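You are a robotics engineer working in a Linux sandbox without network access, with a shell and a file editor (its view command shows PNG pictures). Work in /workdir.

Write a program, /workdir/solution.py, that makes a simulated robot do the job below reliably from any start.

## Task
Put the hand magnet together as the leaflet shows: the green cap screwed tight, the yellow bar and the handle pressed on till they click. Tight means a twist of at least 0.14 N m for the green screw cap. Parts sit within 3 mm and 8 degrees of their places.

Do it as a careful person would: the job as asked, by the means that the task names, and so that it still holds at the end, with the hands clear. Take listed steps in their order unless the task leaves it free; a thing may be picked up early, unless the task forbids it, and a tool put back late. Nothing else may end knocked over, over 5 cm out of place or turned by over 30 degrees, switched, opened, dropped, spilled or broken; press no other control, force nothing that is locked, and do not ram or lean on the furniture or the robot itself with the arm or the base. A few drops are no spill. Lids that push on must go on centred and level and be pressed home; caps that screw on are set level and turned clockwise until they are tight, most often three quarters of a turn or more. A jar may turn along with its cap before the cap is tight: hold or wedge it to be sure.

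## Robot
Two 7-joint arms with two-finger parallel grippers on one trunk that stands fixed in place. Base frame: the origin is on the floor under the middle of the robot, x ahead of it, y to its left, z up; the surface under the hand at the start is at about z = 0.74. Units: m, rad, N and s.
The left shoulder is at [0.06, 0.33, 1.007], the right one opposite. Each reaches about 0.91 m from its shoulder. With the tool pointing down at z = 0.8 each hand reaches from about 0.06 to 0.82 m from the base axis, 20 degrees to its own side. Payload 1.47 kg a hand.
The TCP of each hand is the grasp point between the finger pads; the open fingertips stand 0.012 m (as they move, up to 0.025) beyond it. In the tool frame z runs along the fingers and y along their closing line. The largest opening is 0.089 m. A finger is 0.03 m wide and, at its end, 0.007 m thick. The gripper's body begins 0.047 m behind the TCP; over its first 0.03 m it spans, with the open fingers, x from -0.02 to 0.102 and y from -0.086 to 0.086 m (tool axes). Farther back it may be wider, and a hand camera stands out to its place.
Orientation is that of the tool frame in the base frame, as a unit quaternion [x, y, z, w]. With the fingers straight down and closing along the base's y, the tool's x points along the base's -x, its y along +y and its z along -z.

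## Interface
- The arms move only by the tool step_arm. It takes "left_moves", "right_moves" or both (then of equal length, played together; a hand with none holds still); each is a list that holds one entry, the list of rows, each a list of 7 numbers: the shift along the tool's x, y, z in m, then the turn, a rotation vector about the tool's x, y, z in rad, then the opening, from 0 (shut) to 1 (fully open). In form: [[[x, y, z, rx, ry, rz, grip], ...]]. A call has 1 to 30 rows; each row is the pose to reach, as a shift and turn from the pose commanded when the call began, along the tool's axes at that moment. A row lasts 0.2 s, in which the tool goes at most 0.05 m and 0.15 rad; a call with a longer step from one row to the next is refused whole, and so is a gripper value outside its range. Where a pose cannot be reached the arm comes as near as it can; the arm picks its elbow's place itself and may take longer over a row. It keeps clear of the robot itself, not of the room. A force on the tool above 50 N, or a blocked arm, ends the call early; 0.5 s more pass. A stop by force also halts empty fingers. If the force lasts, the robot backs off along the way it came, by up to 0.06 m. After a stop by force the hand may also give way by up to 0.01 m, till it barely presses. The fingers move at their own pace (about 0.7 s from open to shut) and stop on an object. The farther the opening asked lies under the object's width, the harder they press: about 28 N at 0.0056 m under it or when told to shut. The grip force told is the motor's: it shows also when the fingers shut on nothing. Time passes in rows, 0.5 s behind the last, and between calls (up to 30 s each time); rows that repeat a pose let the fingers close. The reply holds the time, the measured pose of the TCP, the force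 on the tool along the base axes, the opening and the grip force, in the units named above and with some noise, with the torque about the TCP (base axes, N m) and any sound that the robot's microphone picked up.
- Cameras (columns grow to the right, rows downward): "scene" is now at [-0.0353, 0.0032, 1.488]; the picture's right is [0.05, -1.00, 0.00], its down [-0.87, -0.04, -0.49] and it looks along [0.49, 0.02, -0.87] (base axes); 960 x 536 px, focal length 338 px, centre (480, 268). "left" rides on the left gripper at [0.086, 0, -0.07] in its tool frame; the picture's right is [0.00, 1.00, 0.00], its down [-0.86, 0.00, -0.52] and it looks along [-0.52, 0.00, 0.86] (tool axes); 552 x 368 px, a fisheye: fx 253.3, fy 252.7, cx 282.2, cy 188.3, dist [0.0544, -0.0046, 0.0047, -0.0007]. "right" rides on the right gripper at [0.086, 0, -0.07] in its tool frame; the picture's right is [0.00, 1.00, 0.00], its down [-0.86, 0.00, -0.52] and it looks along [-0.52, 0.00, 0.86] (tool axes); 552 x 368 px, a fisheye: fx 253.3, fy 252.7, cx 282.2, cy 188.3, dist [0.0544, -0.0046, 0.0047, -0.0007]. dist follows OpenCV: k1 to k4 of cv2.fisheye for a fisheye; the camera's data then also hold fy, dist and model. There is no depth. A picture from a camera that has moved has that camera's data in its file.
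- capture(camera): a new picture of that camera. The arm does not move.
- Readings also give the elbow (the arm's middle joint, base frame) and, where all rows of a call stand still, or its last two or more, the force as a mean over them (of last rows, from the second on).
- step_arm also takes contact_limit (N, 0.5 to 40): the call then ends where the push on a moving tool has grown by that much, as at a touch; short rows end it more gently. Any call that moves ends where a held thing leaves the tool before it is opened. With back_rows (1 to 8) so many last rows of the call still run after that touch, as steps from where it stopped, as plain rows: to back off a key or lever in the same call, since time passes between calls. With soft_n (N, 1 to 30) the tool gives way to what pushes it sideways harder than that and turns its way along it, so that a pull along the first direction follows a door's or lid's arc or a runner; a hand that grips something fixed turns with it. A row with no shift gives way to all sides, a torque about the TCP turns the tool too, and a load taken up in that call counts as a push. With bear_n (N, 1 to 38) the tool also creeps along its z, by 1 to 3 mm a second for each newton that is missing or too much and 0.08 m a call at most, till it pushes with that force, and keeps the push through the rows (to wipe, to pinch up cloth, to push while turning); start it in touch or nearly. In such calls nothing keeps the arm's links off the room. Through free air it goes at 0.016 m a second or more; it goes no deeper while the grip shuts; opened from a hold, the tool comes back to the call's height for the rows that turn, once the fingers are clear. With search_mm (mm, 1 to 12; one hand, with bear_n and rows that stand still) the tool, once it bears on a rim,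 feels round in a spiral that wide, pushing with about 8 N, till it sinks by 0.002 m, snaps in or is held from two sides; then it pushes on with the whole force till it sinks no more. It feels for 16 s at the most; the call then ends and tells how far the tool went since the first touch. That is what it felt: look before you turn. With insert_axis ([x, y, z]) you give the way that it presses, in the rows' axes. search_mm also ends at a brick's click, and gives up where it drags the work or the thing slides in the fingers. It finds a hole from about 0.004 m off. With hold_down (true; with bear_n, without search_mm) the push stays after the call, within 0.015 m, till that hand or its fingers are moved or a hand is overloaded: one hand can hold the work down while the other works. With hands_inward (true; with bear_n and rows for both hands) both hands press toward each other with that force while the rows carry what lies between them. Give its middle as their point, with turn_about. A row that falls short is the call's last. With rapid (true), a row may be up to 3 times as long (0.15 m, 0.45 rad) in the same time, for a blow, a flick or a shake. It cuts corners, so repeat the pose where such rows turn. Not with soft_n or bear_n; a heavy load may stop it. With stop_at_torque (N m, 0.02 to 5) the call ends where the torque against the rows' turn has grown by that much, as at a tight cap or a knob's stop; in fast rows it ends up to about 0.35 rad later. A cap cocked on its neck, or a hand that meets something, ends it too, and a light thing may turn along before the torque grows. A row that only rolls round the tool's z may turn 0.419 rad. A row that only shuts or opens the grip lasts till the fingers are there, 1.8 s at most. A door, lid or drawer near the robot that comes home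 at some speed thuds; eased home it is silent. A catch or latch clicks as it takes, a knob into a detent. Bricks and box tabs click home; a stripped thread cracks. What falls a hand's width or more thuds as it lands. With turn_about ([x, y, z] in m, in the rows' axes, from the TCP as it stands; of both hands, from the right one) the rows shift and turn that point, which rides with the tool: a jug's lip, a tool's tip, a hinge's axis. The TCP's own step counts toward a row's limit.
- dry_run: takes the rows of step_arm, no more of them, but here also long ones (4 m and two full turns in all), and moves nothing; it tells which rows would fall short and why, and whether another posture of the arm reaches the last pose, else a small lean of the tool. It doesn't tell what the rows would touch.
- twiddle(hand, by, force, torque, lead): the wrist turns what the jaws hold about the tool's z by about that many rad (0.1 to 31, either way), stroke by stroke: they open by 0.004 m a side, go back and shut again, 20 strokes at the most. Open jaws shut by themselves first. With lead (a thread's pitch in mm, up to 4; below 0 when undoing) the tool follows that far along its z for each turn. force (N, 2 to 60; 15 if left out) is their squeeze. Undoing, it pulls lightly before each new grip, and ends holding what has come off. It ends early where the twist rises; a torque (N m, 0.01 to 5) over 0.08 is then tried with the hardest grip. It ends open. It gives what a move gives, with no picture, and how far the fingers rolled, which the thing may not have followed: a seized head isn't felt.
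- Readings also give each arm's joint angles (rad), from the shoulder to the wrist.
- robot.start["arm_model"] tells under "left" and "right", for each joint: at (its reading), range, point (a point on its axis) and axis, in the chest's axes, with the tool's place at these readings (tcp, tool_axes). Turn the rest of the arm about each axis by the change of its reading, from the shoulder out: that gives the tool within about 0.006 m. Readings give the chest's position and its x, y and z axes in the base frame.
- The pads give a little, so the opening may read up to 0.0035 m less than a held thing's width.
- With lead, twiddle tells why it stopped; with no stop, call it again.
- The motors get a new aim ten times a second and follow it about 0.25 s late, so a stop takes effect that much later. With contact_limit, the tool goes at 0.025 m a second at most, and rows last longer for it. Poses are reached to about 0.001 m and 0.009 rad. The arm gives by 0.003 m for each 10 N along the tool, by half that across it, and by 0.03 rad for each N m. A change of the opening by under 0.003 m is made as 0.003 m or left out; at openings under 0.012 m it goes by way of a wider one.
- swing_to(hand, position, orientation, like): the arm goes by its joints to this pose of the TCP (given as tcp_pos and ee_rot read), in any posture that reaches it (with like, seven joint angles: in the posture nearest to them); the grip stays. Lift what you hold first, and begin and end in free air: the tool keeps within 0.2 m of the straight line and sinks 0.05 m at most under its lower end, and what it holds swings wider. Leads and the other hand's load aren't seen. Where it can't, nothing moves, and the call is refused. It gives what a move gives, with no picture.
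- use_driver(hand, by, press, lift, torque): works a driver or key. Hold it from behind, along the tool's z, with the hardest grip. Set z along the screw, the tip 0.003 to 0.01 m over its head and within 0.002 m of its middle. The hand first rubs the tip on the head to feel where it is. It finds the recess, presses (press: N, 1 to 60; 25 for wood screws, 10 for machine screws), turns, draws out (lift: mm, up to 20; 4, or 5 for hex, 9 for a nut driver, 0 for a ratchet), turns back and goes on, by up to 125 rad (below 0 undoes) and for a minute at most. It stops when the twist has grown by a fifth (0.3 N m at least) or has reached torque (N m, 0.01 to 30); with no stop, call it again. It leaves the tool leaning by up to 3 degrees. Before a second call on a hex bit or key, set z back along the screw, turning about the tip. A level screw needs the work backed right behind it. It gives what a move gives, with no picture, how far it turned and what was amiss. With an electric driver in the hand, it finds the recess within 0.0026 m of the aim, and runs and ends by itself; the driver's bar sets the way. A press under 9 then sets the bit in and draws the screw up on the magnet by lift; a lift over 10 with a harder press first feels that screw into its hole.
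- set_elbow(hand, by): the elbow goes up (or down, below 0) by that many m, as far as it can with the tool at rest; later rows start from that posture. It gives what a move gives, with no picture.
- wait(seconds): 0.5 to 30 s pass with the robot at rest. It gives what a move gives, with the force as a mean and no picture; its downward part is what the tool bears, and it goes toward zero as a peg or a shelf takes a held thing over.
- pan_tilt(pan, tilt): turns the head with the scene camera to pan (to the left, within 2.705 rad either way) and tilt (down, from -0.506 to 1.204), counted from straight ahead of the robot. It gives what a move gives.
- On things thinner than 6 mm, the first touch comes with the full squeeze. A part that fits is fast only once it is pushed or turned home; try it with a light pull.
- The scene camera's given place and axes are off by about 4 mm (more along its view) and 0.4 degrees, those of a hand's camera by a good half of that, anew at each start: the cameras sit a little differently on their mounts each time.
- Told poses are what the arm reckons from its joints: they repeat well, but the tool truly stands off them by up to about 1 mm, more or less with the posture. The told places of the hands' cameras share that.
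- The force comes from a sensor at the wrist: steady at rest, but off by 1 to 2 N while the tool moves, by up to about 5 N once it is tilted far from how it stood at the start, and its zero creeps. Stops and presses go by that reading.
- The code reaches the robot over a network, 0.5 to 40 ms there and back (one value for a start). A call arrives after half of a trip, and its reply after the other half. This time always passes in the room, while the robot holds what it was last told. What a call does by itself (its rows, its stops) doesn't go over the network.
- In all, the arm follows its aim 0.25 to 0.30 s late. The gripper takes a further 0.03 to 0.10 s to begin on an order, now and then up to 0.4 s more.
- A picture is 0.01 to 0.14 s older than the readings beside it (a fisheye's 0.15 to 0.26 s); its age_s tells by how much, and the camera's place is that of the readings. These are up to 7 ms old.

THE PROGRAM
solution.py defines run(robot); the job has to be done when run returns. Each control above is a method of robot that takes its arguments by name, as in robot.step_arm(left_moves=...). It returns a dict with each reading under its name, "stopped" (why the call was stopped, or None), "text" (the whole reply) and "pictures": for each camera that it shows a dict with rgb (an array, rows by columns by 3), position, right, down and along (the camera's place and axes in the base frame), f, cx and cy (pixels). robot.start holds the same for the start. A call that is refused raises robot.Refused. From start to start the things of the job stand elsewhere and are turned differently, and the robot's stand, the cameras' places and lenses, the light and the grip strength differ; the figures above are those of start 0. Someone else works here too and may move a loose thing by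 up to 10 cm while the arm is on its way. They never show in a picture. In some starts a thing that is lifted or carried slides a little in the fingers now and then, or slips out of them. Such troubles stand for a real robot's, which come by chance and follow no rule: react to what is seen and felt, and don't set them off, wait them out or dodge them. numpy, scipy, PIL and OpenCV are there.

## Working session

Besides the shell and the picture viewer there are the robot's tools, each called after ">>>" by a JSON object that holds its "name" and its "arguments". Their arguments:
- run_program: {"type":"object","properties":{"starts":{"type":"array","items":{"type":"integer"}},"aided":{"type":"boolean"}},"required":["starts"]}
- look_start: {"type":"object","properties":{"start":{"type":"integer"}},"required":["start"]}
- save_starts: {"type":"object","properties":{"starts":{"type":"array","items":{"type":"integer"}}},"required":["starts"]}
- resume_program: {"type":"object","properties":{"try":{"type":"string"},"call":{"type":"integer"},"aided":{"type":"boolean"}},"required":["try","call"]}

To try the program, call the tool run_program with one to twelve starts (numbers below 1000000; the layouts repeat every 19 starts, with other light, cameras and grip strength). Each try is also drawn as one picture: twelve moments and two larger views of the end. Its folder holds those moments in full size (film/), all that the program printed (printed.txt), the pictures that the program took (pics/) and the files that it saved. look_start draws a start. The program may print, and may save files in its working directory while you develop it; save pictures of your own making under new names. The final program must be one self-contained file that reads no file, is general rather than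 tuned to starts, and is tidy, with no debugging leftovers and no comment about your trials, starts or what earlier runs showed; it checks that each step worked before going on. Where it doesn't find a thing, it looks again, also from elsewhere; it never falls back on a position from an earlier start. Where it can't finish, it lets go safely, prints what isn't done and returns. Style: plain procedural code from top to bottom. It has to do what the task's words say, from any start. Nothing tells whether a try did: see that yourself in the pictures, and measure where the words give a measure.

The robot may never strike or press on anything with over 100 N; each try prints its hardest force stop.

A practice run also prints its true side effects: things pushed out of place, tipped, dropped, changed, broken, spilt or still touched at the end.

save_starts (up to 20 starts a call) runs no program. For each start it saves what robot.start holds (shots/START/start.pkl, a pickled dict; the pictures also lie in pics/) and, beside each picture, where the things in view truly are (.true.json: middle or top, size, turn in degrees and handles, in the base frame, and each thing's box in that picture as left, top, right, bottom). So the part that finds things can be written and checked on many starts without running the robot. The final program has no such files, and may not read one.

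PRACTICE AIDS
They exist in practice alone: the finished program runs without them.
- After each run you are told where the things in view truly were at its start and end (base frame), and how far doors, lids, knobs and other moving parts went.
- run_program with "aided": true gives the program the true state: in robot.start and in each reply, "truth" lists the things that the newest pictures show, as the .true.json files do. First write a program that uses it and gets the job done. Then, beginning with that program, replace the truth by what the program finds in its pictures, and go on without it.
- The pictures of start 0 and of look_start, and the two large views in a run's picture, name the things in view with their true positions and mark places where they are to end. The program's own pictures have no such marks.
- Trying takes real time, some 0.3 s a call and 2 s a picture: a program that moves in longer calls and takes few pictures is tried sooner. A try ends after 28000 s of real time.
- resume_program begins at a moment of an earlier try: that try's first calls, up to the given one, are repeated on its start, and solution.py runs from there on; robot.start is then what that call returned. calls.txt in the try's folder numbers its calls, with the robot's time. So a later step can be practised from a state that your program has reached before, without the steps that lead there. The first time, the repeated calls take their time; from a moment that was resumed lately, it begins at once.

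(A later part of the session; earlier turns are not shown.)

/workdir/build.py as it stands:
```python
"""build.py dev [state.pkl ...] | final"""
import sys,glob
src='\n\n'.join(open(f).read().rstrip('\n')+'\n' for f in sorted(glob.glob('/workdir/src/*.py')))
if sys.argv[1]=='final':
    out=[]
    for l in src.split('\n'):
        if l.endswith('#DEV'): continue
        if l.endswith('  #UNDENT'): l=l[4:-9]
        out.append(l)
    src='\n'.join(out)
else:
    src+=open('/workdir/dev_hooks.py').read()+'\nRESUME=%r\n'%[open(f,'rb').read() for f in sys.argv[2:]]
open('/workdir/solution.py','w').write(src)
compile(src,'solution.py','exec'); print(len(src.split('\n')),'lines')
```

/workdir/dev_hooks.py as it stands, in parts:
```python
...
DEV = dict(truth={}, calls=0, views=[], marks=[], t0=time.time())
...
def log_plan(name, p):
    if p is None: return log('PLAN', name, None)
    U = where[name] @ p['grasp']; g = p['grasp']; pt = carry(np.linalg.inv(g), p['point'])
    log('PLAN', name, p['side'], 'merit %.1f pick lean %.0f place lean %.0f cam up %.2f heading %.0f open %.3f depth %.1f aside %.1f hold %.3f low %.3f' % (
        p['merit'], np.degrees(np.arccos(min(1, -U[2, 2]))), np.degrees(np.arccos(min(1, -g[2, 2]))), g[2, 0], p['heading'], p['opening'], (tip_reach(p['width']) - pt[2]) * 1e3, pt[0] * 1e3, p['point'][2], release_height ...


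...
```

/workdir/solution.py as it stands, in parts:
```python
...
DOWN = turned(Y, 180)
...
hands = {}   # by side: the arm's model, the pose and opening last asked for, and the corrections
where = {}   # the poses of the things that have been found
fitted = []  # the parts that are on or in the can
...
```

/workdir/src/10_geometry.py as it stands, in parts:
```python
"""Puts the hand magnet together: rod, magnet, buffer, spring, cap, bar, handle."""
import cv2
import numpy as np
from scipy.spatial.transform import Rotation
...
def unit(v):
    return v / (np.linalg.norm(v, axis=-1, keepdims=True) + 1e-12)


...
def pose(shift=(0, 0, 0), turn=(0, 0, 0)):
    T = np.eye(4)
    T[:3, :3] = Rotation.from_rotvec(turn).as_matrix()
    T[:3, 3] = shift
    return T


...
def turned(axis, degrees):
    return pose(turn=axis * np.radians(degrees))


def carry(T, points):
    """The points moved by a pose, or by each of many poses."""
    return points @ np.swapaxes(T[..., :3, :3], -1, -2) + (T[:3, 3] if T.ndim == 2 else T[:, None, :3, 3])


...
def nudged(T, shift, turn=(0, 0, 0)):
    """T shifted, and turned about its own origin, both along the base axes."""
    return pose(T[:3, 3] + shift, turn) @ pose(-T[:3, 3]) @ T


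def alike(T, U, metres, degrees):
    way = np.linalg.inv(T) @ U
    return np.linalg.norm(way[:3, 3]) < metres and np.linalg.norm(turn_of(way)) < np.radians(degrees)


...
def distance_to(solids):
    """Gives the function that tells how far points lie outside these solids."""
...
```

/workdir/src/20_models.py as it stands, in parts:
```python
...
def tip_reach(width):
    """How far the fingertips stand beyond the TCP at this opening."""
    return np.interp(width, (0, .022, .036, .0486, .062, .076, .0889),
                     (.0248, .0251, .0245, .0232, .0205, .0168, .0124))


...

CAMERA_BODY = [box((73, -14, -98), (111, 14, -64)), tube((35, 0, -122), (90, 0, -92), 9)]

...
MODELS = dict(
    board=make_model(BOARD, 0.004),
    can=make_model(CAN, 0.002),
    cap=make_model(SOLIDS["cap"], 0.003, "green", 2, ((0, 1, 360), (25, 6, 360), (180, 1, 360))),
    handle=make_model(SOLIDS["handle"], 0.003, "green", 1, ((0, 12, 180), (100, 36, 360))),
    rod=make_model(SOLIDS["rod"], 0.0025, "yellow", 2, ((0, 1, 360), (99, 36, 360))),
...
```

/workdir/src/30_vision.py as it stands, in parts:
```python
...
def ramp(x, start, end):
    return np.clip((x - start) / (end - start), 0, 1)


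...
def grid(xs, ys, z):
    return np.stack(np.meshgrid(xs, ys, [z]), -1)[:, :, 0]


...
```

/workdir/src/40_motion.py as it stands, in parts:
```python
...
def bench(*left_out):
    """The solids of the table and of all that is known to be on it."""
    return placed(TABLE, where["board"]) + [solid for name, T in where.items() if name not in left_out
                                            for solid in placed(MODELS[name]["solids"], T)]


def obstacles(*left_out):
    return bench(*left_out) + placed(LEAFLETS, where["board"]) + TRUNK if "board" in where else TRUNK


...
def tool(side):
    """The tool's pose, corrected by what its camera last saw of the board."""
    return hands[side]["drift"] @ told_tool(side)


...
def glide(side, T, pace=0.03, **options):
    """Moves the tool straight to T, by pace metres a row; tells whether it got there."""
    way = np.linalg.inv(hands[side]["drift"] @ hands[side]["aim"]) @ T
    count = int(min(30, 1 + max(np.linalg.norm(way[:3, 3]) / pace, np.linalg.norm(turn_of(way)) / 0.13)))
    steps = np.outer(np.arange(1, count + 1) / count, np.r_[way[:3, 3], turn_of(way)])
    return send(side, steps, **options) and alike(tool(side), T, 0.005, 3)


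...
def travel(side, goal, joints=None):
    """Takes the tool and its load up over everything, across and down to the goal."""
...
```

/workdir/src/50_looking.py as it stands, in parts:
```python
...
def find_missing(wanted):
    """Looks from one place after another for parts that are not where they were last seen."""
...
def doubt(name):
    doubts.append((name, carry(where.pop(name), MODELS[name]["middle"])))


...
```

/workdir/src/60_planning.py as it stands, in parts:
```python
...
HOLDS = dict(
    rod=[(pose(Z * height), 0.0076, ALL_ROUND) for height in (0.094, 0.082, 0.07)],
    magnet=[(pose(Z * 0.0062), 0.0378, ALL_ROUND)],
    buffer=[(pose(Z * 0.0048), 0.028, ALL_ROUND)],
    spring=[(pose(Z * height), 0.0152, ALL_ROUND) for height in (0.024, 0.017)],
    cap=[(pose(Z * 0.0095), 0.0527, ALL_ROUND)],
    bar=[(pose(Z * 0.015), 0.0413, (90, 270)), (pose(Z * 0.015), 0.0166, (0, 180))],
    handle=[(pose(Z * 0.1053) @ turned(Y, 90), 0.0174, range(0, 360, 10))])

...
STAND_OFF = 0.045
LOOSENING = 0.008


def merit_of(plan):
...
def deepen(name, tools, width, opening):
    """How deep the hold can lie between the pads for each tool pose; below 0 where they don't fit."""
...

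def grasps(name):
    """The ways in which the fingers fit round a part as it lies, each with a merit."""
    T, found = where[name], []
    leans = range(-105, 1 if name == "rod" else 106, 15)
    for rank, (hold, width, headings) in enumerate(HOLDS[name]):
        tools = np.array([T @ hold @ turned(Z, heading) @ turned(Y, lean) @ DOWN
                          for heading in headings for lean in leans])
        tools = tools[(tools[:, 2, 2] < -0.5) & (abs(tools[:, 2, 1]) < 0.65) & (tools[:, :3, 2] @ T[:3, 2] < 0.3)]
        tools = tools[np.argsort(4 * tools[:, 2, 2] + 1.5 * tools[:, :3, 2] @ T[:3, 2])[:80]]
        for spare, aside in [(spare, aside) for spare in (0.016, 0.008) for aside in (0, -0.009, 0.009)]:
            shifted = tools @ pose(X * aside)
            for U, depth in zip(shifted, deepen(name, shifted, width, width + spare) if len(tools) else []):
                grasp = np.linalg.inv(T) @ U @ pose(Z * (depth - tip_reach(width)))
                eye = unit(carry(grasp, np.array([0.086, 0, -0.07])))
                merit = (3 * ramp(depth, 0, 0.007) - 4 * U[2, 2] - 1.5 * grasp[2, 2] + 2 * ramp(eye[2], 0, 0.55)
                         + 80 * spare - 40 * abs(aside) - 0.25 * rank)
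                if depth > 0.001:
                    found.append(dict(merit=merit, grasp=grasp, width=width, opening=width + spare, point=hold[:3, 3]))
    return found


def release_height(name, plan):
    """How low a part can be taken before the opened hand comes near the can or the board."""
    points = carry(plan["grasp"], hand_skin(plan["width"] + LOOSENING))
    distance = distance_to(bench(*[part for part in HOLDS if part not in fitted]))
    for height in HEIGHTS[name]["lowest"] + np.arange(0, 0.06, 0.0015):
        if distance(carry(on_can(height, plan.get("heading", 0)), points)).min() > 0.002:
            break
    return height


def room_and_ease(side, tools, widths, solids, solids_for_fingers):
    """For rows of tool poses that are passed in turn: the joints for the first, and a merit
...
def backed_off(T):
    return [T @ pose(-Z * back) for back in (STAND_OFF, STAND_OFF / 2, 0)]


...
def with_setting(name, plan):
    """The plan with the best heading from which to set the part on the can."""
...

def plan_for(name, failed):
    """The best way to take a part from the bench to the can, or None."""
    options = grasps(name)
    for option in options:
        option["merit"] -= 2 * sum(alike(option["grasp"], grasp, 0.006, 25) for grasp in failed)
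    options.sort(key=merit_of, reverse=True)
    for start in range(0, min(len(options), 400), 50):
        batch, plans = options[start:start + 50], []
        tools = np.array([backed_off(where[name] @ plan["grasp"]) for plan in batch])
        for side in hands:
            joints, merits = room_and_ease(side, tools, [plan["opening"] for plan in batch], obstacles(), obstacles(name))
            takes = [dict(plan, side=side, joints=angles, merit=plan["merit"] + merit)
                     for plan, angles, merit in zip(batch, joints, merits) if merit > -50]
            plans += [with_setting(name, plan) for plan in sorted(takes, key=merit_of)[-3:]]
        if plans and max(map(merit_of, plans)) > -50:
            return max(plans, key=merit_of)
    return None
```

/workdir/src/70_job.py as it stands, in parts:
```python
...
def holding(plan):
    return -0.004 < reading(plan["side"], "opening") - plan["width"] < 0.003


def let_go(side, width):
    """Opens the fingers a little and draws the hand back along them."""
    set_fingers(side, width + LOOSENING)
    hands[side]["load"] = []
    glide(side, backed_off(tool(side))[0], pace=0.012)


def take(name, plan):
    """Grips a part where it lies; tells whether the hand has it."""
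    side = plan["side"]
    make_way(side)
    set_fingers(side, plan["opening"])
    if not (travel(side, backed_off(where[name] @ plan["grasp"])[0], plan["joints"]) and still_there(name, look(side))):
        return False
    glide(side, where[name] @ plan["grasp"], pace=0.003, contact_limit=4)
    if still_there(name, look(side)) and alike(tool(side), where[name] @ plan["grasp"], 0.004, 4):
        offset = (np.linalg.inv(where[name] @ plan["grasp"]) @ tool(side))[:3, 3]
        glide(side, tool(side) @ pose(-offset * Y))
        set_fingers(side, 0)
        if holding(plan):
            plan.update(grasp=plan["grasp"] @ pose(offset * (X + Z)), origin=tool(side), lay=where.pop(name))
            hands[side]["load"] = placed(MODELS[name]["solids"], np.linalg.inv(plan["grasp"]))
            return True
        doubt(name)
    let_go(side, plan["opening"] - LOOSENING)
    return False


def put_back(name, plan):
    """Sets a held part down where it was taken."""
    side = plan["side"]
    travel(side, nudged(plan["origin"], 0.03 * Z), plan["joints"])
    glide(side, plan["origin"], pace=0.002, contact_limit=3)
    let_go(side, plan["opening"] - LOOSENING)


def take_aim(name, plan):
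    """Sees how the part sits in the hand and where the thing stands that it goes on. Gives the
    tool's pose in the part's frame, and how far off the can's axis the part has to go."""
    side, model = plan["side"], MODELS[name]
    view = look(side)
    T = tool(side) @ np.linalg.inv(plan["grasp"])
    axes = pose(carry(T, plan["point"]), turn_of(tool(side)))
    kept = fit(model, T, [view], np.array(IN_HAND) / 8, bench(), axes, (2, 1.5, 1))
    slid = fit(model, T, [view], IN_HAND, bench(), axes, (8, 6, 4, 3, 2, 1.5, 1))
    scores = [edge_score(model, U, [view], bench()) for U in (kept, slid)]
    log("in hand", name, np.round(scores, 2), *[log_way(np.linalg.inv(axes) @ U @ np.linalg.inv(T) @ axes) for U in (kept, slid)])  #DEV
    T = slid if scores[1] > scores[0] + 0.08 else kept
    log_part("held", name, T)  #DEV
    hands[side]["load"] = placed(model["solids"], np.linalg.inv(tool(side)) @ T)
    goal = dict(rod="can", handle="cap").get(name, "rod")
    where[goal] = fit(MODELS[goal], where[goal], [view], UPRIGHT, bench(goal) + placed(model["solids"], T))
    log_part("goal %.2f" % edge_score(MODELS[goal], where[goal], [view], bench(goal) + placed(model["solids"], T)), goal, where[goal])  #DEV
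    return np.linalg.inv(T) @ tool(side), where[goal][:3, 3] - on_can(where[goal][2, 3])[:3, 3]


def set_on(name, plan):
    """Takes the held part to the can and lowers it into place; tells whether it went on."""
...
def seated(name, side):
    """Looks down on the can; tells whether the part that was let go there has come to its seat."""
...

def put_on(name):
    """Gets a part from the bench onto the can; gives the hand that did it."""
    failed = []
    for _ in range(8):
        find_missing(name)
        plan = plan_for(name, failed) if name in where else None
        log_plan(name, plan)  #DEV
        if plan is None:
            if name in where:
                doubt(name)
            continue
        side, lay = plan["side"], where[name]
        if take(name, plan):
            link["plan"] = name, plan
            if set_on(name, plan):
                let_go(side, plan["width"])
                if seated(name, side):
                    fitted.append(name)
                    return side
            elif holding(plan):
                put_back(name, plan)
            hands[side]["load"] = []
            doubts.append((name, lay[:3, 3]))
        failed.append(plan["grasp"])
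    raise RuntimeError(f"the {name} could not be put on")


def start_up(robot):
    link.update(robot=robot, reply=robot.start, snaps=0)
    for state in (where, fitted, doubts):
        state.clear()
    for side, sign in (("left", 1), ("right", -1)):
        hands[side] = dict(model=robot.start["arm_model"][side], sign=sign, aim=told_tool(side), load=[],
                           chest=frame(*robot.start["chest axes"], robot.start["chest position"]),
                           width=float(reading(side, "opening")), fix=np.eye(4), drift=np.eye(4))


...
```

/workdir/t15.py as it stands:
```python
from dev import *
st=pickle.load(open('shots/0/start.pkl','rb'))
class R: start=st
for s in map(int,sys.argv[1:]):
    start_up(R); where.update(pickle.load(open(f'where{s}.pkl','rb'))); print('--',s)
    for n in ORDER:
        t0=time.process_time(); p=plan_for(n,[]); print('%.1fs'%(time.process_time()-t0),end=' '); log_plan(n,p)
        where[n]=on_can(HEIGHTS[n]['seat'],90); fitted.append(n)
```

```bash
cd /workdir && python - <<'E'
p='src/60_planning.py'; s=open(p).read()
old=s[s.index('def grasps(name)'):s.index('def release_height')]
new='''def grasps(name):
    """The ways in which the fingers fit round a part as it lies, each with its merit for taking
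    the part and its fitness for setting it on: from above, in the camera's sight."""
    T, found = where[name], []
    for rank, (hold, width, headings) in enumerate(HOLDS[name]):
        tools = np.array([T @ hold @ turned(Z, heading) @ turned(Y, lean) @ DOWN
                          for heading in headings for lean in range(-180, 180, 15)])
        tools = tools[(tools[:, 2, 2] < -0.5) & (abs(tools[:, 2, 1]) < 0.65)]
        tools = tools[np.argsort(4 * tools[:, 2, 2] + 1.5 * tools[:, :3, 2] @ T[:3, 2])[:80]]
        for spare, aside in itertools.product((0.016, 0.008), (0, -0.008, 0.008, -0.012, 0.012)):
            shifted = tools @ pose(X * aside)
            for U, depth in zip(shifted, deepen(name, shifted, width, width + spare) if len(tools) else []):
                grasp = np.linalg.inv(T) @ U @ pose(Z * (depth - tip_reach(width)))
                unfit = (grasp[2, 2] > 0.3 or (name == "bar" and abs(grasp[2, 1]) > 0.5)
                         or (name == "rod" and grasp[2, 0] > 0.1))
                fitness = 3 * ramp(unit(carry(grasp, EYE))[2], 0, 0.5) - 1.5 * grasp[2, 2] - 0.25 * rank - 100 * unfit
                merit = 3 * ramp(depth, 0, 0.007) - 4 * U[2, 2] + 80 * spare - (aside / 0.011) ** 2
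                if depth > 0.001:
                    found.append(dict(merit=merit, fitness=fitness, grasp=grasp, point=hold[:3, 3],
                                      width=width, opening=width + spare))
    return found


'''
s=s.replace(old,new)
s=s.replace('''    bar=[(pose(Z * 0.015), 0.0413, (90, 270)), (pose(Z * 0.015), 0.0166, (0, 180))],
''','''    bar=[(pose(Z * 0.015), 0.0413, (90, 270)), (pose(Z * 0.015), 0.0166, (0, 180)),
         (pose(Z * 0.0103) @ turned(X, 90), 0.0195, (0, 180))],
''')
old=s[s.index('def plan_for'):]
new='''def plan_for(name, failed, setting):
    """The best way to take a part, with the way to set it on the can if asked; or None."""
    options = [dict(plan, merit=plan["merit"] + setting * plan["fitness"]
                    - 2 * sum(alike(plan["grasp"], grasp, 0.006, 25) for grasp in failed)) for plan in grasps(name)]
    options = sorted((plan for plan in options if plan["merit"] > HOPELESS), key=merit_of, reverse=True)
    for start in range(0, min(len(options), 300), 50):
        batch, plans = options[start:start + 50], []
        tools = np.array([backed_off(where[name] @ plan["grasp"]) for plan in batch])
        for side in hands:
            joints, merits = room_and_ease(side, tools, [plan["opening"] for plan in batch], obstacles(), obstacles(name))
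            takes = [dict(plan, side=side, joints=angles, merit=plan["merit"] + merit)
                     for plan, angles, merit in zip(batch, joints, merits) if merit > HOPELESS]
            plans += [with_setting(name, plan) if setting else plan for plan in sorted(takes, key=merit_of)[-3:]]
        if plans and max(map(merit_of, plans)) > HOPELESS:
            return max(plans, key=merit_of)
    return None


def free_place(name, plan):
    """Where on the board a held part can be laid down, a quarter turn round from how it lay."""
    lays, points = [], MODELS[name]["skin"]
    for quarter in (90, -90):
        lay = turned(Z, quarter) @ plan["lay"]
        low, high = carry(lay, points).min(0), carry(lay, points).max(0)
        spots = carry(where["board"], grid(np.linspace(-0.06, 0.06, 5), np.linspace(-0.2, 0.2, 15), 0))
        lays += [pose(spot - low * Z - (low + high) / 2 * (X + Y)) @ lay for spot in spots.reshape(-1, 3)]
    lays = np.array(lays)
    room = distance_to(bench()[2:])(carry(lays, points)).min(1)
    tools = np.array([backed_off(lay @ plan["grasp"]) for lay in lays])
    merit = room_and_ease(plan["side"], tools, [plan["opening"]], obstacles(), obstacles())[1]
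    return lays[np.argmax(merit + 6 * ramp(room, 0, 0.04))]
'''
s=s.replace(old,new)
s=s.replace('''LOOSENING = 0.008
''','''LOOSENING = 0.008
HOPELESS = -50
''')
open(p,'w').write(s)

p='src/20_models.py'; s=open(p).read()
s=s.replace('''CAMERA_BODY = [''','''EYE = np.array([0.086, 0, -0.07])
CAMERA_BODY = [''')
open(p,'w').write(s)
p='src/10_geometry.py'; s=open(p).read()
s=s.replace('import cv2\n','import itertools\n\nimport cv2\n')
open(p,'w').write(s)

p='src/70_job.py'; s=open(p).read()
s=s.replace('np.array([0.086, 0, -0.07])','EYE')
old=s[s.index('def put_back'):s.index('def take_aim')]
new='''def lay_aside(name, plan):
    """Lays a held part down on a free piece of the board."""
    side, lay = plan["side"], free_place(name, plan)
    if travel(side, nudged(lay @ plan["grasp"], 0.03 * Z)):
        glide(side, lay @ plan["grasp"], pace=0.002, contact_limit=3)
    let_go(side, plan["opening"] - LOOSENING)
    doubts.append((name, lay[:3, 3]))


'''
s=s.replace(old,new)
s=s.replace('''origin=tool(side), lay''','lay')
old=s[s.index('def put_on'):s.index('def start_up')]
new='''def put_on(name):
    """Gets a part from the bench onto the can; gives the hand that did it. Where it lies
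    too awkwardly for that, it is first laid elsewhere."""
    failed = []
    for _ in range(10):
        find_missing(name)
        if name not in where:
            continue
        plan = plan_for(name, failed, True) or plan_for(name, failed, False)
        log_plan(name, plan)  #DEV
        if plan is None:
            doubt(name)
        elif not take(name, plan):
            failed.append(plan["grasp"])
        elif "heading" in plan and set_on(name, plan):
            let_go(plan["side"], plan["width"])
            if seated(name, plan["side"]):
                fitted.append(name)
                return plan["side"]
        elif holding(plan):
            lay_aside(name, plan)
        else:
            hands[plan["side"]]["load"] = []
            doubts.append((name, tool(plan["side"])[:3, 3]))
    raise RuntimeError(f"the {name} could not be put on")


'''
s=s.replace(old,new)
open(p,'w').write(s)
p='dev_hooks.py'; s=open(p).read()
s=s.replace("p['heading'], p['opening']","p.get('heading', -999), p['opening']").replace("p['set_joints'])","p.get('set_joints'))")
open(p,'w').write(s)
E
sed -i 's/p=plan_for(n,\[\])/p=plan_for(n,[],True) or plan_for(n,[],False)/; s/for n in ORDER:/for n in [n for n in ORDER if n in where]:/' t15.py; export OMP_NUM_THREADS=1; (python t15.py 0 1 2 3 4 13 > o1.txt 2>&1 & python t15.py 5 6 7 8 9 > o2.txt 2>&1; wait; cat o1.txt o2.txt | grep -v "pick lean 0 place lean 0 " | cut -c1-150); python build.py dev
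```

```text
-- 0
1.4s PLAN bar left merit 13.3 pick lean 0 place lean 90 cam up 1.00 heading 360 open 0.057 depth 5.8 aside 0.0 hold 0.015 low 0.846 [ 0.94  0.32  0.12
1.6s PLAN handle left merit 12.6 pick lean 3 place lean 100 cam up 0.00 heading 405 open 0.033 depth 6.3 aside 0.0 hold 0.105 low 0.801 [ 0.97  0.58  
-- 1
4.6s PLAN rod right merit 10.0 pick lean 15 place lean 120 cam up -0.87 heading -999 open 0.024 depth 12.0 aside -0.0 hold 0.070 low 0.810 [1.01 0.58 
1.5s PLAN cap left merit 16.6 pick lean 1 place lean 15 cam up -0.26 heading 210 open 0.069 depth 7.2 aside -0.0 hold 0.009 low 0.805 [ 0.77  0.05  0.
1.4s PLAN bar left merit 13.7 pick lean 0 place lean 90 cam up 1.00 heading 360 open 0.057 depth 5.1 aside -0.0 hold 0.015 low 0.846 [ 0.9   0.43  0.1
1.6s PLAN handle right merit 13.2 pick lean 2 place lean 100 cam up 0.00 heading 120 open 0.033 depth 6.9 aside -8.0 hold 0.105 low 0.801 [ 0.61  0.37
-- 2
1.4s PLAN bar left merit 14.1 pick lean 15 place lean 75 cam up 0.97 heading 150 open 0.057 depth 4.5 aside 8.0 hold 0.015 low 0.846 [ 0.46 -0.14 -0.0
1.7s PLAN handle left merit 12.9 pick lean 2 place lean 100 cam up 0.00 heading 405 open 0.033 depth 7.4 aside -0.0 hold 0.105 low 0.801 [0.73 0.34 0.
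-- 3
1.5s PLAN rod left merit 12.3 pick lean 52 place lean 45 cam up -0.71 heading 150 open 0.024 depth 7.3 aside -12.0 hold 0.082 low 0.758 [-0.6   0.4  -
1.1s PLAN bar right merit 14.0 pick lean 30 place lean 60 cam up 0.87 heading 405 open 0.049 depth 6.8 aside 12.0 hold 0.015 low 0.846 [0.62 0.21 0.05
-- 4
1.5s PLAN magnet left merit 14.7 pick lean 12 place lean 15 cam up -0.26 heading 315 open 0.054 depth 5.0 aside -0.0 hold 0.006 low 0.816 [ 0.73  0.07
1.2s PLAN bar right merit 14.6 pick lean 15 place lean 75 cam up 0.97 heading 435 open 0.057 depth 4.8 aside 8.0 hold 0.015 low 0.846 [0.49 0.14 0.   
1.7s PLAN handle right merit 13.9 pick lean 1 place lean 100 cam up 0.00 heading 105 open 0.033 depth 4.5 aside 0.0 hold 0.105 low 0.801 [ 0.75  0.86 
-- 13
1.4s PLAN bar left merit 14.7 pick lean 0 place lean 90 cam up 1.00 heading 120 open 0.057 depth 6.1 aside -0.0 hold 0.015 low 0.846 [ 0.83  0.5   0.0
4.9s PLAN handle right merit 7.5 pick lean 30 place lean 120 cam up 0.00 heading -999 open 0.033 depth 6.8 aside -8.0 hold 0.105 low 0.843 [ 0.31  0.5
-- 5
1.7s PLAN spring right merit 12.8 pick lean 15 place lean 75 cam up 0.97 heading 180 open 0.031 depth 4.4 aside 8.0 hold 0.024 low 0.815 [ 0.63 -0.11 
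1.5s PLAN cap left merit 16.6 pick lean 1 place lean 15 cam up -0.26 heading 240 open 0.069 depth 7.3 aside 0.0 hold 0.009 low 0.805 [ 0.8  -0.12  0.0
0.7s PLAN bar left merit 10.0 pick lean 0 place lean 90 cam up -0.00 heading -999 open 0.036 depth 6.7 aside 0.0 hold 0.010 low 0.876 [ 0.94  0.12  0.
1.7s PLAN handle left merit 14.2 pick lean 10 place lean 90 cam up 0.00 heading 405 open 0.033 depth 6.6 aside 0.0 hold 0.105 low 0.801 [ 0.96  0.46  
-- 6
1.4s PLAN bar right merit 9.4 pick lean 15 place lean 105 cam up 0.97 heading 435 open 0.057 depth 4.6 aside -8.0 hold 0.015 low 0.846 [ 0.55  0.09  0
1.2s PLAN handle right merit 13.6 pick lean 17 place lean 90 cam up 0.00 heading 420 open 0.033 depth 2.6 aside 0.0 hold 0.105 low 0.801 [-0.08  0.01 
-- 7
0.7s PLAN bar left merit 10.2 pick lean 0 place lean 90 cam up 0.00 heading -999 open 0.036 depth 7.9 aside -0.0 hold 0.010 low 0.876 [ 0.97  0.43  0.
1.7s PLAN handle right merit 12.2 pick lean 18 place lean 100 cam up 0.04 heading 135 open 0.033 depth 4.5 aside 8.0 hold 0.105 low 0.801 [ 0.37  0.31
-- 8
1.5s PLAN buffer left merit 13.9 pick lean 21 place lean 15 cam up -0.26 heading 315 open 0.044 depth 3.4 aside -0.0 hold 0.005 low 0.817 [ 1.16  0.53
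1.4s PLAN bar left merit 13.4 pick lean 0 place lean 90 cam up 1.00 heading 360 open 0.057 depth 7.2 aside -0.0 hold 0.015 low 0.846 [ 0.58  0.33  0.0
1.3s PLAN handle right merit 14.1 pick lean 14 place lean 90 cam up -0.00 heading 195 open 0.033 depth 6.4 aside -0.0 hold 0.105 low 0.801 [ 0.08  0.1
-- 9
1.6s PLAN rod left merit 12.5 pick lean 52 place lean 45 cam up -0.71 heading 150 open 0.024 depth 6.4 aside -12.0 hold 0.082 low 0.758 [-0.62  0.8  -
1.4s PLAN bar right merit 14.5 pick lean 0 place lean 90 cam up 1.00 heading 435 open 0.057 depth 7.0 aside -8.0 hold 0.015 low 0.846 [ 0.56  0.32  0.
1.6s PLAN handle right merit 14.3 pick lean 8 place lean 100 cam up 0.00 heading 90 open 0.033 depth 5.9 aside 8.0 hold 0.105 low 0.801 [ 0.38 -0.11 -
1313 lines
```

>>> {"name": "run_program", "arguments": {"starts": [0], "aided": true}}

```text
start 0: the program ran to its end; ended at 427 s after 254 calls; force stops 0; side effects: none; picture: runs/013_start0/film.png
truly, at the start (base frame, m): brass pull rod middle [0.381, -0.059, 0.801], turned 48.0 degrees; ring magnet middle [0.27, 0.191, 0.746], turned -127.0 degrees; buffer ring middle [0.343, 0.323, 0.753], turned -99.0 degrees; return spring middle [0.397, 0.21, 0.765], turned -88.0 degrees; green screw cap middle [0.467, -0.111, 0.757], turned 12.0 degrees; yellow release bar middle [0.313, -0.111, 0.757], turned -170.0 degrees; bow handle middle [0.382, -0.213, 0.764], turned -139.0 degrees; magnet can middle [0.44, 0.08, 0.782], turned -90.0 degrees; magnet work board middle [0.41, 0.08, 0.754], turned -90.0 degrees; bright steel tab middle [0.575, -0.381, 0.764], turned -90.0 degrees; black plastic sleeve middle [0.575, -0.417, 0.761], turned -90.0 degrees; black plastic sleeve middle [0.625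, -0.399, 0.761], turned -90.0 degrees; rusty reject tab middle [0.575, -0.453, 0.764], turned -90.0 degrees; bright steel tab middle [0.625, -0.435, 0.764], turned -90.0 degrees; hand magnet leaflet middle [0.712, 0.159, 0.873], turned -100.0 degrees
truly, at the end (base frame, m): brass pull rod middle [0.441, 0.08, 0.807], turned 129.0 degrees; ring magnet middle [0.44, 0.08, 0.764], turned -92.0 degrees; buffer ring middle [0.343, 0.323, 0.753], turned -99.0 degrees; return spring middle [0.397, 0.21, 0.765], turned -88.0 degrees; green screw cap middle [0.467, -0.111, 0.757], turned 12.0 degrees; yellow release bar middle [0.313, -0.111, 0.757], turned -170.0 degrees; bow handle middle [0.382, -0.213, 0.764], turned -139.0 degrees; bright steel tab middle [0.575, -0.489, 0.764], turned -90.0 degrees; rusty reject tab middle [0.575, -0.453, 0.764], turned -90.0 degrees
Not done: it found no way there; nothing moved
```

```bash
cd /workdir && grep -v "^  view [0-7] " runs/013_start0/log.txt | cut -c1-250 | head -150
```

```text
    #1 2s swing_to left  [ 219.6  549.9 1019.6] F [0.0, 0.0, -0.1] T [0.0, 0.01, 0.0] w 0.0889 0.0   [-0.5 -0.8 -0.3  2.5 -0.2  1.4 -2.2]
    #2 5s swing_to right  [ 219.7 -549.8 1020.2] F [0.2, -0.2, 0.1] T [0.03, 0.03, 0.0] w 0.0889 0.0   [-0.5 -0.8 -0.3  2.5 -0.2  1.4 -2.3]
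    #5 8s step_arm left  [ 219.6  549.9 1019.6] F [0.0, 0.1, 0.0] T [0.0, 0.0, 0.0] w 0.0198 0.1   
    #6 14s swing_to left  [373.9 230.3 974. ] F [0.0, 0.0, -0.1] T [-0.01, 0.0, 0.0] w 0.0198 0.0   [ 0.4 -0.5 -0.   2.5 -0.   1.1  2.4]
    #7 15s step_arm left  [373.9 230.2 929.9] F [-0.1, -0.1, 0.1] T [-0.01, -0.01, 0.0] w 0.0198 0.0   
    #10 19s step_arm left  [373.6 231.1 930. ] F [0.2, 0.1, 0.0] T [-0.02, 0.03, 0.0] w 0.0198 0.0   
    #13 24s step_arm left  [373.5 231.  929.6] F [-0.1, 0.1, 0.1] T [-0.02, 0.0, 0.01] w 0.0198 0.0   
    #16 28s step_arm left  [373.6 230.5 929.6] F [-0.2, 0.2, 0.0] T [-0.05, -0.04, 0.01] w 0.0198 0.1   
    #19 30s step_arm left  [373.7 230.3 974. ] F [0.0, 0.2, -0.1] T [-0.02, 0.0, 0.01] w 0.0198 0.0   
    #20 33s swing_to left  [ 219.6  549.9 1020.3] F [0.1, 0.1, 0.1] T [-0.03, 0.02, 0.01] w 0.0198 0.0   [-0.5 -0.8 -0.3  2.5 -0.2  1.4 -2.3]
    #21 35s step_arm right  [ 219.7 -549.8 1020.2] F [0.4, 0.0, -0.2] T [0.0, 0.06, 0.0] w 0.0198 0.2   
    #22 38s swing_to right  [359.7 -70.5 974.7] F [0.5, -0.1, 0.2] T [0.02, 0.07, 0.01] w 0.0198 0.1   [ 0.7 -0.2  0.1  2.3  0.   1.1 -2.4]
    #23 39s step_arm right  [359.1 -69.2 929.9] F [-0.1, 0.4, 0.1] T [-0.07, -0.03, 0.01] w 0.0198 0.0   
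    #26 44s step_arm right  [359.1 -69.6 930.9] F [0.2, 0.3, -0.1] T [-0.05, 0.04, 0.0] w 0.0198 0.0   
    #29 48s step_arm right  [359.5 -70.  930.2] F [0.6, -0.3, -0.1] T [0.04, 0.09, 0.01] w 0.0198 0.1   
    #32 52s step_arm right  [359.3 -69.9 929.9] F [0.1, 0.2, 0.1] T [-0.03, 0.02, 0.01] w 0.0198 0.0   
search 0.81 cap [ 466.2 -110.5  756.6] tilt 0.0 yaw -140.7 ERR [-0.8  0.5 -0.4] true tilt 0 yaw 12.0
search 0.67 handle [ 381.1 -212.4  764. ] tilt 97.4 yaw -138.8 ERR [-0.9  0.6  0. ] true tilt 97 yaw -139.0
search 0.85 rod [380.  -58.3 800.3] tilt 0.0 yaw -103.3 ERR [-1.   0.7 -0.7] true tilt 0 yaw 48.0
search 0.56 bar [ 311.6 -111.   756.7] tilt 90.0 yaw -170.3 ERR [-1.4  0.  -0.3] true tilt 90 yaw -170.0
search 0.81 magnet [270.3 191.3 747.4] tilt 0.0 yaw -88.3 ERR [0.3 0.3 1.4] true tilt 0 yaw -127.0
search 0.80 buffer [342.7 322.6 754. ] tilt 0.0 yaw -107.0 ERR [-0.3 -0.4  1. ] true tilt 0 yaw -99.0
search 0.58 spring [396.4 210.2 766.1] tilt 0.0 yaw -136.8 ERR [-0.6  0.2  1.1] true tilt 0 yaw -88.0
===== rod after call 34 real 57s
PLAN rod left merit 16.7 pick lean 0 place lean 0 cam up -0.00 heading 285 open 0.024 depth 12.0 aside 0.0 hold 0.094 low 0.752 [ 0.8   0.18  0.08  2.02 -0.02  0.94 -0.12] [ 0.56 -0.03  0.02  2.14  0.    1.03  0.06]
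    #35 80s swing_to right  [ 223.  -550.8 1019.2] F [0.3, -0.1, -0.2] T [-0.01, 0.03, 0.01] w 0.0198 0.1   [-0.5 -0.8 -0.3  2.5 -0.2  1.4 -2.3]
    #36 81s step_arm left  [ 219.9  549.6 1020.3] F [0.0, -0.1, -0.2] T [-0.01, 0.01, 0.02] w 0.0236 0.1   
    #37 85s swing_to left  [380.4 -59.3 905.5] F [0.0, -0.1, -0.1] T [0.01, 0.0, 0.01] w 0.0236 0.0   [ 0.8  0.2  0.1  2.  -0.   1.  -0.1]
    #38 85s step_arm left  [380.5 -59.2 899. ] F [0.1, -0.1, -0.1] T [-0.02, 0.03, 0.0] w 0.0236 0.2   
  view 8 left drift [0.76 0.29 0.95] [-0.09  0.23  0.05] board 0.71 n 469
neighbour cap 0.77
neighbour bar 0.49
there 0.80 rod [380.  -58.  800.1] tilt 0.1 yaw -103.3 ERR [-1.   1.  -0.9] true tilt 0 yaw 48.0
    #41 90s step_arm left {'contact_limit': 4} [379.4 -58.3 853.5] F [0.0, -0.2, -0.1] T [0.03, 0.01, 0.0] w 0.0236 0.0   
  view 9 left drift [0.77 0.47 0.83] [-0.11  0.21  0.08] board 0.69 n 444
neighbour cap 0.77
neighbour bar 0.53
there 0.81 rod [380.  -58.  800.2] tilt 0.1 yaw -108.2 ERR [-1.   1.  -0.8] true tilt 0 yaw 48.0
    #44 92s step_arm left  [379.5 -58.4 853.8] F [-0.2, -0.3, 0.1] T [0.03, -0.01, 0.01] w 0.0236 0.1   
    #45 94s step_arm left  [379.4 -58.5 898.6] F [-0.1, -0.2, -0.1] T [0.02, 0.0, 0.0] w 0.0236 0.0   
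PLAN rod left merit 16.7 pick lean 0 place lean 0 cam up -0.00 heading 255 open 0.024 depth 12.0 aside 0.0 hold 0.094 low 0.752 [ 0.8   0.18  0.08  2.02 -0.02  0.94  0.31] [ 0.56 -0.03  0.02  2.14  0.    1.03  0.06]
    #46 97s step_arm left  [379.4 -58.4 898.6] F [-0.1, -0.2, 0.0] T [0.01, -0.01, 0.0] w 0.0236 0.1   
    #47 98s step_arm left  [379.2 -58.2 906. ] F [0.1, -0.3, -0.2] T [0.04, 0.0, -0.01] w 0.0236 0.0   
    #48 99s swing_to left  [378.8 -58.4 905.1] F [0.0, 0.0, -0.2] T [-0.02, 0.01, 0.01] w 0.0236 0.0   [ 0.8  0.2  0.1  2.  -0.   1.   0.3]
    #49 100s step_arm left  [379.1 -58.2 899.2] F [0.1, -0.3, 0.0] T [0.03, 0.01, 0.01] w 0.0236 0.0   
  view 10 left drift [0.58 0.61 0.51] [-0.09  0.16  0.06] board 0.71 n 568
there 0.78 rod [379.6 -57.9 800.2] tilt 0.1 yaw -107.7 ERR [-1.4  1.1 -0.8] true tilt 0 yaw 48.0
    #52 104s step_arm left {'contact_limit': 4} [379.  -58.4 854.1] F [-0.1, 0.0, 0.1] T [-0.01, -0.01, 0.01] w 0.0236 0.1   
  view 11 left drift [0.38 1.02 0.53] [-0.07  0.18  0.1 ] board 0.70 n 475
neighbour handle 0.67
neighbour bar 0.50
there 0.82 rod [379.8 -58.1 800. ] tilt 0.1 yaw -100.0 ERR [-1.2  0.9 -1. ] true tilt 0 yaw 48.0
    #55 107s step_arm left  [379.1 -58.4 854.5] F [0.1, 0.0, 0.0] T [-0.01, 0.01, 0.0] w 0.0236 0.0   
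    #56 108s step_arm left  [378.5 -58.3 899.5] F [-0.3, 0.0, -0.2] T [-0.02, -0.04, 0.0] w 0.0236 0.1   
PLAN rod left merit 16.7 pick lean 0 place lean 0 cam up -0.00 heading 315 open 0.024 depth 12.0 aside 0.0 hold 0.094 low 0.752 [ 0.8   0.18  0.08  2.02 -0.02  0.94 -0.59] [ 0.56 -0.03  0.02  2.14  0.    1.03  0.06]
    #57 111s step_arm left  [378.5 -58.3 899.5] F [-0.1, -0.1, -0.1] T [-0.01, -0.01, 0.0] w 0.0236 0.0   
    #58 112s step_arm left  [378.9 -58.3 905.6] F [0.1, 0.0, 0.0] T [-0.01, 0.02, 0.0] w 0.0236 0.1   
    #59 114s swing_to left  [379.5 -58.9 905.9] F [-0.1, -0.2, -0.1] T [0.02, -0.01, 0.01] w 0.0236 0.1   [ 0.7  0.2  0.2  2.  -0.   0.9 -0.6]
    #60 114s step_arm left  [379.1 -59.2 899.4] F [0.1, -0.1, 0.1] T [0.0, 0.01, 0.01] w 0.0236 0.1   
  view 12 left drift [0.27 0.09 1.04] [-0.2   0.1   0.01] board 0.74 n 274
neighbour cap 0.81
neighbour bar 0.52
there 0.83 rod [380.  -58.3 800. ] tilt 0.1 yaw -100.3 ERR [-1.   0.7 -1. ] true tilt 0 yaw 48.0
    #63 119s step_arm left {'contact_limit': 4} [379.6 -58.4 853.8] F [0.0, -0.3, 0.0] T [0.03, 0.01, 0.0] w 0.0236 0.0   
  view 13 left drift [ 0.52 -0.17  1.3 ] [-0.22  0.09  0.02] board 0.75 n 245
neighbour cap 0.79
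neighbour bar 0.56
there 0.85 rod [380.  -58.4 800.4] tilt 0.2 yaw -93.8 ERR [-1.   0.6 -0.6] true tilt 0 yaw 48.0
    #66 121s step_arm left  [379.6 -58.4 854.1] F [0.2, -0.3, 0.1] T [0.03, 0.04, 0.0] w 0.0236 0.0   
    #67 123s step_arm left  [379.1 -58.6 899.4] F [0.0, -0.1, 0.0] T [0.0, 0.0, 0.0] w 0.0236 0.0   
PLAN rod left merit 16.7 pick lean 0 place lean 0 cam up -0.00 heading 345 open 0.024 depth 12.0 aside -0.0 hold 0.094 low 0.752 [ 0.8   0.18  0.08  2.02 -0.02  0.94 -1.01] [ 0.56 -0.03  0.02  2.14  0.    1.03  0.06]
    #68 126s step_arm left  [379.2 -58.3 899.1] F [-0.2, 0.0, -0.2] T [-0.01, -0.02, 0.01] w 0.0236 0.1   
    #69 126s step_arm left  [378.8 -58.1 905.6] F [0.2, 0.0, 0.0] T [-0.01, 0.04, 0.0] w 0.0236 0.1   
    #70 128s swing_to left  [378.9 -58.2 905.6] F [0.1, 0.0, -0.3] T [-0.01, 0.02, 0.02] w 0.0236 0.1   [ 0.7  0.2  0.2  2.  -0.   1.  -1. ]
    #71 128s step_arm left  [378.9 -58.5 899.3] F [0.3, -0.2, 0.2] T [-0.01, 0.03, 0.01] w 0.0236 0.1   
  view 14 left drift [-0.53  0.07  0.65] [-0.1  -0.14 -0.05] board 0.68 n 385
neighbour bar 0.49
there 0.85 rod [379.7 -58.2 800.2] tilt 0.3 yaw -90.8 ERR [-1.3  0.8 -0.8] true tilt 0 yaw 48.0
    #74 133s step_arm left {'contact_limit': 4} [380.1 -58.1 854.2] F [0.0, -0.3, -0.2] T [0.03, 0.01, 0.01] w 0.0236 0.1   
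  view 15 left drift [-0.22 -0.16  0.93] [-0.12 -0.11 -0.02] board 0.70 n 277
neighbour cap 0.77
neighbour bar 0.54
there 0.85 rod [379.7 -58.2 800.4] tilt 0.3 yaw -90.8 ERR [-1.3  0.8 -0.6] true tilt 0 yaw 48.0
    #77 135s step_arm left  [379.9 -58.3 854.5] F [0.2, -0.1, -0.1] T [0.0, 0.03, 0.02] w 0.0236 0.0   
    #78 136s step_arm left  [379.9 -58.2 854.3] F [0.2, 0.0, -0.1] T [-0.01, 0.02, 0.01] w 0.008 28.2   
    #79 138s step_arm left  [379.9 -57.7 955.6] F [0.0, -0.3, -1.1] T [0.02, 0.0, -0.01] w 0.008 27.9   
    #80 140s swing_to left  [440.   80.6 955.7] F [0.1, -0.2, -1.0] T [0.02, 0.02, 0.01] w 0.008 27.6   [ 0.6 -0.   0.   2.1 -0.   1.1  0.1]
    #81 140s step_arm left  [439.2  80.1 943.7] F [-0.1, -0.1, -0.8] T [0.0, -0.01, 0.01] w 0.008 28.0   
    #82 141s step_arm left  [439.2  80.1 943.4] F [0.2, 0.0, -0.7] T [-0.02, 0.03, 0.01] w 0.008 28.0   
  view 16 left drift [0.38 0.95 0.4 ] [-0.17  0.13  0.02] board 0.69 n 570
in hand rod [0.73 0.75] [-0.   0.2 -0. ][-0.  -0.1  0. ] [-0.4  0.5 -0.7][ 0.1  0.3 -0. ]
held rod [438.8  81.3 888.8] tilt 0.5 yaw -15.2 ERR [-0.2  1.3 -1.2] true tilt 0 yaw 129.0
goal 0.74 can [439.2  80.7 781.5] tilt 0.0 yaw -0.1 ERR [-0.8  0.7 -0.5] true tilt 0 yaw -90.0
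    #85 143s step_arm left {'contact_limit': 4} [439.3  80.  934.9] F [0.1, -0.2, -0.8] T [0.01, 0.0, 0.01] w 0.008 28.1   
    #86 149s step_arm left {'contact_limit': 3} [439.2  79.8 895.5] F [0.1, -0.1, -0.7] T [-0.01, 0.01, 0.02] w 0.008 28.2   
thread rod 0.0 0.0 foot 0.7888 low 0.7520
    #87 154s step_arm left {'contact_limit': 3} [439.5  79.9 860.4] F [0.2, -0.4, 0.0] T [0.05, 0.0, 0.01] w 0.008 28.2  stopped in row 19 (left hand): the force on the tool changed by as much as was asked; the commanded pose now l 
    #88 155s step_arm left  [439.5  79.9 860.4] F [-0.1, -0.5, -0.1] T [0.06, -0.01, 0.01] w 0.0156 0.1   
    #89 156s step_arm left  [438.9  80.2 905.9] F [0.0, -0.3, -0.2] T [0.02, 0.0, 0.01] w 0.0156 0.1   
    #90 157s step_arm left  [439.   80.1 905.9] F [0.0, -0.4, -0.1] T [0.05, 0.0, 0.01] w 0.0597 0.0   
    #91 159s swing_to left  [388.1 113.3 929.9] F [-0.1, -0.2, -0.1] T [0.02, -0.01, 0.01] w 0.0597 0.0   [ 0.6 -0.2  0.   2.4  0.   1.   0. ]
  view 17 left drift [0.67 0.63 0.78] [-0.11  0.09  0.01] board 0.71 n 463
seated [0.79 0.79] rod [440.2  80.3 806.8] tilt 0.7 yaw -15.3 ERR [-0.8  0.3 -0.2] true tilt 0 yaw 129.0
===== magnet after call 93 real 138s
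PLAN magnet right merit 15.5 pick lean 0 place lean 0 cam up -0.00 heading 315 open 0.054 depth 6.4 aside -0.0 hold 0.006 low 0.814 [ 1.07  0.5   0.13  1.84 -0.08  0.8   1.21] [ 0.77  0.34  0.06  1.76 -0.03  1.04  0.06]
    #94 164s swing_to left  [ 218.6  549.7 1019.2] F [0.2, -0.3, -0.5] T [0.03, 0.02, 0.01] w 0.0597 0.0   [-0.5 -0.8 -0.3  2.5 -0.2  1.4 -2.3]
    #95 166s step_arm right  [ 223.3 -550.9 1019.4] F [0.1, 0.2, 0.2] T [-0.03, 0.01, 0.0] w 0.0536 0.0   
    #96 171s swing_to right  [270.4 191.1 910.2] F [0.1, 0.0, -0.6] T [-0.02, 0.01, -0.01] w 0.0536 0.0   [ 1.   0.4  0.2  1.7 -0.1  1.   1.2]
    #97 172s step_arm right  [270.1 191.2 811.1] F [0.5, 0.4, 0.4] T [-0.05, 0.07, 0.0] w 0.0536 0.0   
  view 18 right drift [-0.13  0.08  0.32] [-0.01 -0.05 -0.21] board 0.66 n 146
neighbour buffer 0.58
there 0.80 magnet [269.4 191.2 746.5] tilt 0.0 yaw -87.3 ERR [-0.6  0.2  0.5] true tilt 0 yaw -127.0
    #100 177s step_arm right {'contact_limit': 4} [269.9 191.2 764.6] F [-0.4, 0.0, 0.0] T [0.0, -0.07, 0.0] w 0.0536 0.2   
  view 19 right drift [-0.1   0.58  0.65] [-0.07  0.02 -0.21] board 0.68 n 102
there 0.77 magnet [269.  191.4 746.4] tilt 0.0 yaw -91.1 ERR [-1.   0.4  0.4] true tilt 0 yaw -127.0
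    #103 179s step_arm right  [269.9 191.4 764.8] F [-0.1, -0.1, 0.0] T [0.01, -0.02, 0.0] w 0.0536 0.1   
    #104 180s step_arm right  [270.  191.3 764.9] F [-0.3, -0.3, 0.1] T [0.02, -0.04, 0.0] w 0.0372 27.4   
    #105 182s step_arm right  [269.9 190.5 911.4] F [0.0, 0.0, -0.7] T [-0.01, 0.02, 0.0] w 0.0369 28.0   
    #106 184s swing_to right  [440.5  80.8 913. ] F [-0.1, 0.1, -0.4] T [-0.02, -0.02, 0.0] w 0.0369 27.2   [ 0.7  0.3  0.1  1.8 -0.   1.   0.1]
    #107 184s step_arm right  [440.3  80.7 913.9] F [0.0, -0.2, -0.6] T [0.03, -0.01, 0.0] w 0.0369 27.7   
  view 20 right drift [-0.08 -0.03  0.05] [-0.06  0.21 -0.26] board 0.70 n 444
in hand magnet [0.6  0.62] [0.2 0.1 0.2][-0.   0.2  0. ] [ 0.7  0.2 -0.4][-0.2  1.   0. ]
held magnet [439.7  80.2 894.8] tilt 0.2 yaw -45.0 ERR [-0.3  0.2 -0.2] true tilt 0 yaw -88.0
goal 0.57 rod [440.4  81.2 807. ] tilt 0.0 yaw -15.3 ERR [-0.6  1.2 -0. ] true tilt 0 yaw 129.0
    #110 187s step_arm right {'contact_limit': 4} [441.5  81.3 897.8] F [0.0, -0.3, -0.8] T [0.03, 0.0, 0.0] w 0.0369 28.1   
    #111 193s step_arm right {'contact_limit': 3} [441.5  81.9 852.3] F [-0.1, -0.3, -0.4] T [0.04, 0.02, -0.01] w 0.0369 27.9   
thread magnet 0.0 0.0 foot 0.8271 low 0.8140
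    #112 195s step_arm right {'contact_limit': 3} [440.3  81.2 839.6] F [-0.2, 0.3, -0.2] T [-0.06, -0.03, 0.0] w 0.0369 27.9   
    #113 196s step_arm right  [440.3  81.2 839.6] F [0.0, 0.4, 0.3] T [-0.07, 0.0, 0.0] w 0.046 0.0   
    #114 198s step_arm right  [440.1  81.4 884.6] F [0.1, 0.0, -0.1] T [-0.01, 0.02, -0.01] w 0.046 0.0   
    #115 199s step_arm right  [440.   81.4 884.6] F [0.3, 0.1, 0.2] T [-0.03, 0.05, -0.01] w 0.06 0.0   
    #116 200s step_arm right  [439.4  81.3 908.3] F [-0.1, -0.1, 0.2] T [0.01, -0.01, 0.01] w 0.06 0.0   
    #117 201s swing_to right  [398.9  35.6 929.7] F [-0.1, 0.2, 0.1] T [-0.03, -0.01, 0.0] w 0.06 0.0   [ 0.7  0.1  0.1  2.  -0.   1.  -0. ]
  view 21 right drift [-0.57 -0.17  0.02] [-0.01  0.07 -0.25] board 0.73 n 364
seated [0.48 0.8 ] magnet [440.2  81.1 764.2] tilt 0.1 yaw -45.0 ERR [0.2 1.1 0.2] true tilt 0 yaw -92.0
===== buffer after call 119 real 181s
PLAN buffer left merit 14.1 pick lean 0 place lean 0 cam up -0.00 heading 225 open 0.044 depth 3.4 aside -0.0 hold 0.005 low 0.814 [ 0.11 -0.37 -0.1   2.88 -0.06  0.63  0.04] [ 0.56  0.01  0.02  2.2  -0.    0.93  0.06]
    #120 207s swing_to right  [ 222.7 -550.6 1019.9] F [0.1, -0.2, 0.3] T [0.02, 0.02, 0.0] w 0.06 0.1   [-0.5 -0.8 -0.3  2.5 -0.2  1.4 -2.3]
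    #121 208s step_arm left  [ 219.1  549.2 1019.5] F [0.3, -0.2, -0.3] T [0.02, 0.05, 0.0] w 0.0437 0.0   
    #122 212s swing_to left  [341.7 321.7 910.6] F [0.0, -0.2, -0.2] T [0.02, -0.01, 0.0] w 0.0437 0.0   [ 0.1 -0.6 -0.1  2.7 -0.1  1.   0. ]
    #123 213s step_arm left  [341.7 322.6 820.2] F [-0.1, -0.3, -0.5] T [0.01, -0.01, 0.01] w 0.0437 0.1   
  view 22 left drift [0.01 0.15 0.43] [-0.14  0.26  0.03] board 0.72 n 171
neighbour spring 0.65
there 0.66 buffer [342.4 322.8 754. ] tilt 0.0 yaw -106.4 ERR [-0.6 -0.2  1. ] true tilt 0 yaw -99.0
    #126 218s step_arm left {'contact_limit': 4} [342.4 322.6 774.9] F [-0.1, -0.4, -0.1] T [0.04, -0.02, 0.03] w 0.0437 0.2   
  view 23 left drift [-0.05  0.32  1.16] [-0.17  0.27  0.07] board 0.73 n 107
neighbour spring 0.66
there 0.02 buffer [342.9 322.8 754.2] tilt 0.1 yaw -110.4 ERR [-0.1 -0.2  1.2] true tilt 0 yaw -99.0
    #129 220s step_arm left  [342.5 322.6 775.2] F [-0.1, -0.4, -0.1] T [0.04, -0.02, 0.01] w 0.0437 0.0   
    #130 221s step_arm left  [342.  322.8 820.1] F [-0.1, -0.3, -0.3] T [0.03, -0.01, 0.0] w 0.0437 0.1   
```

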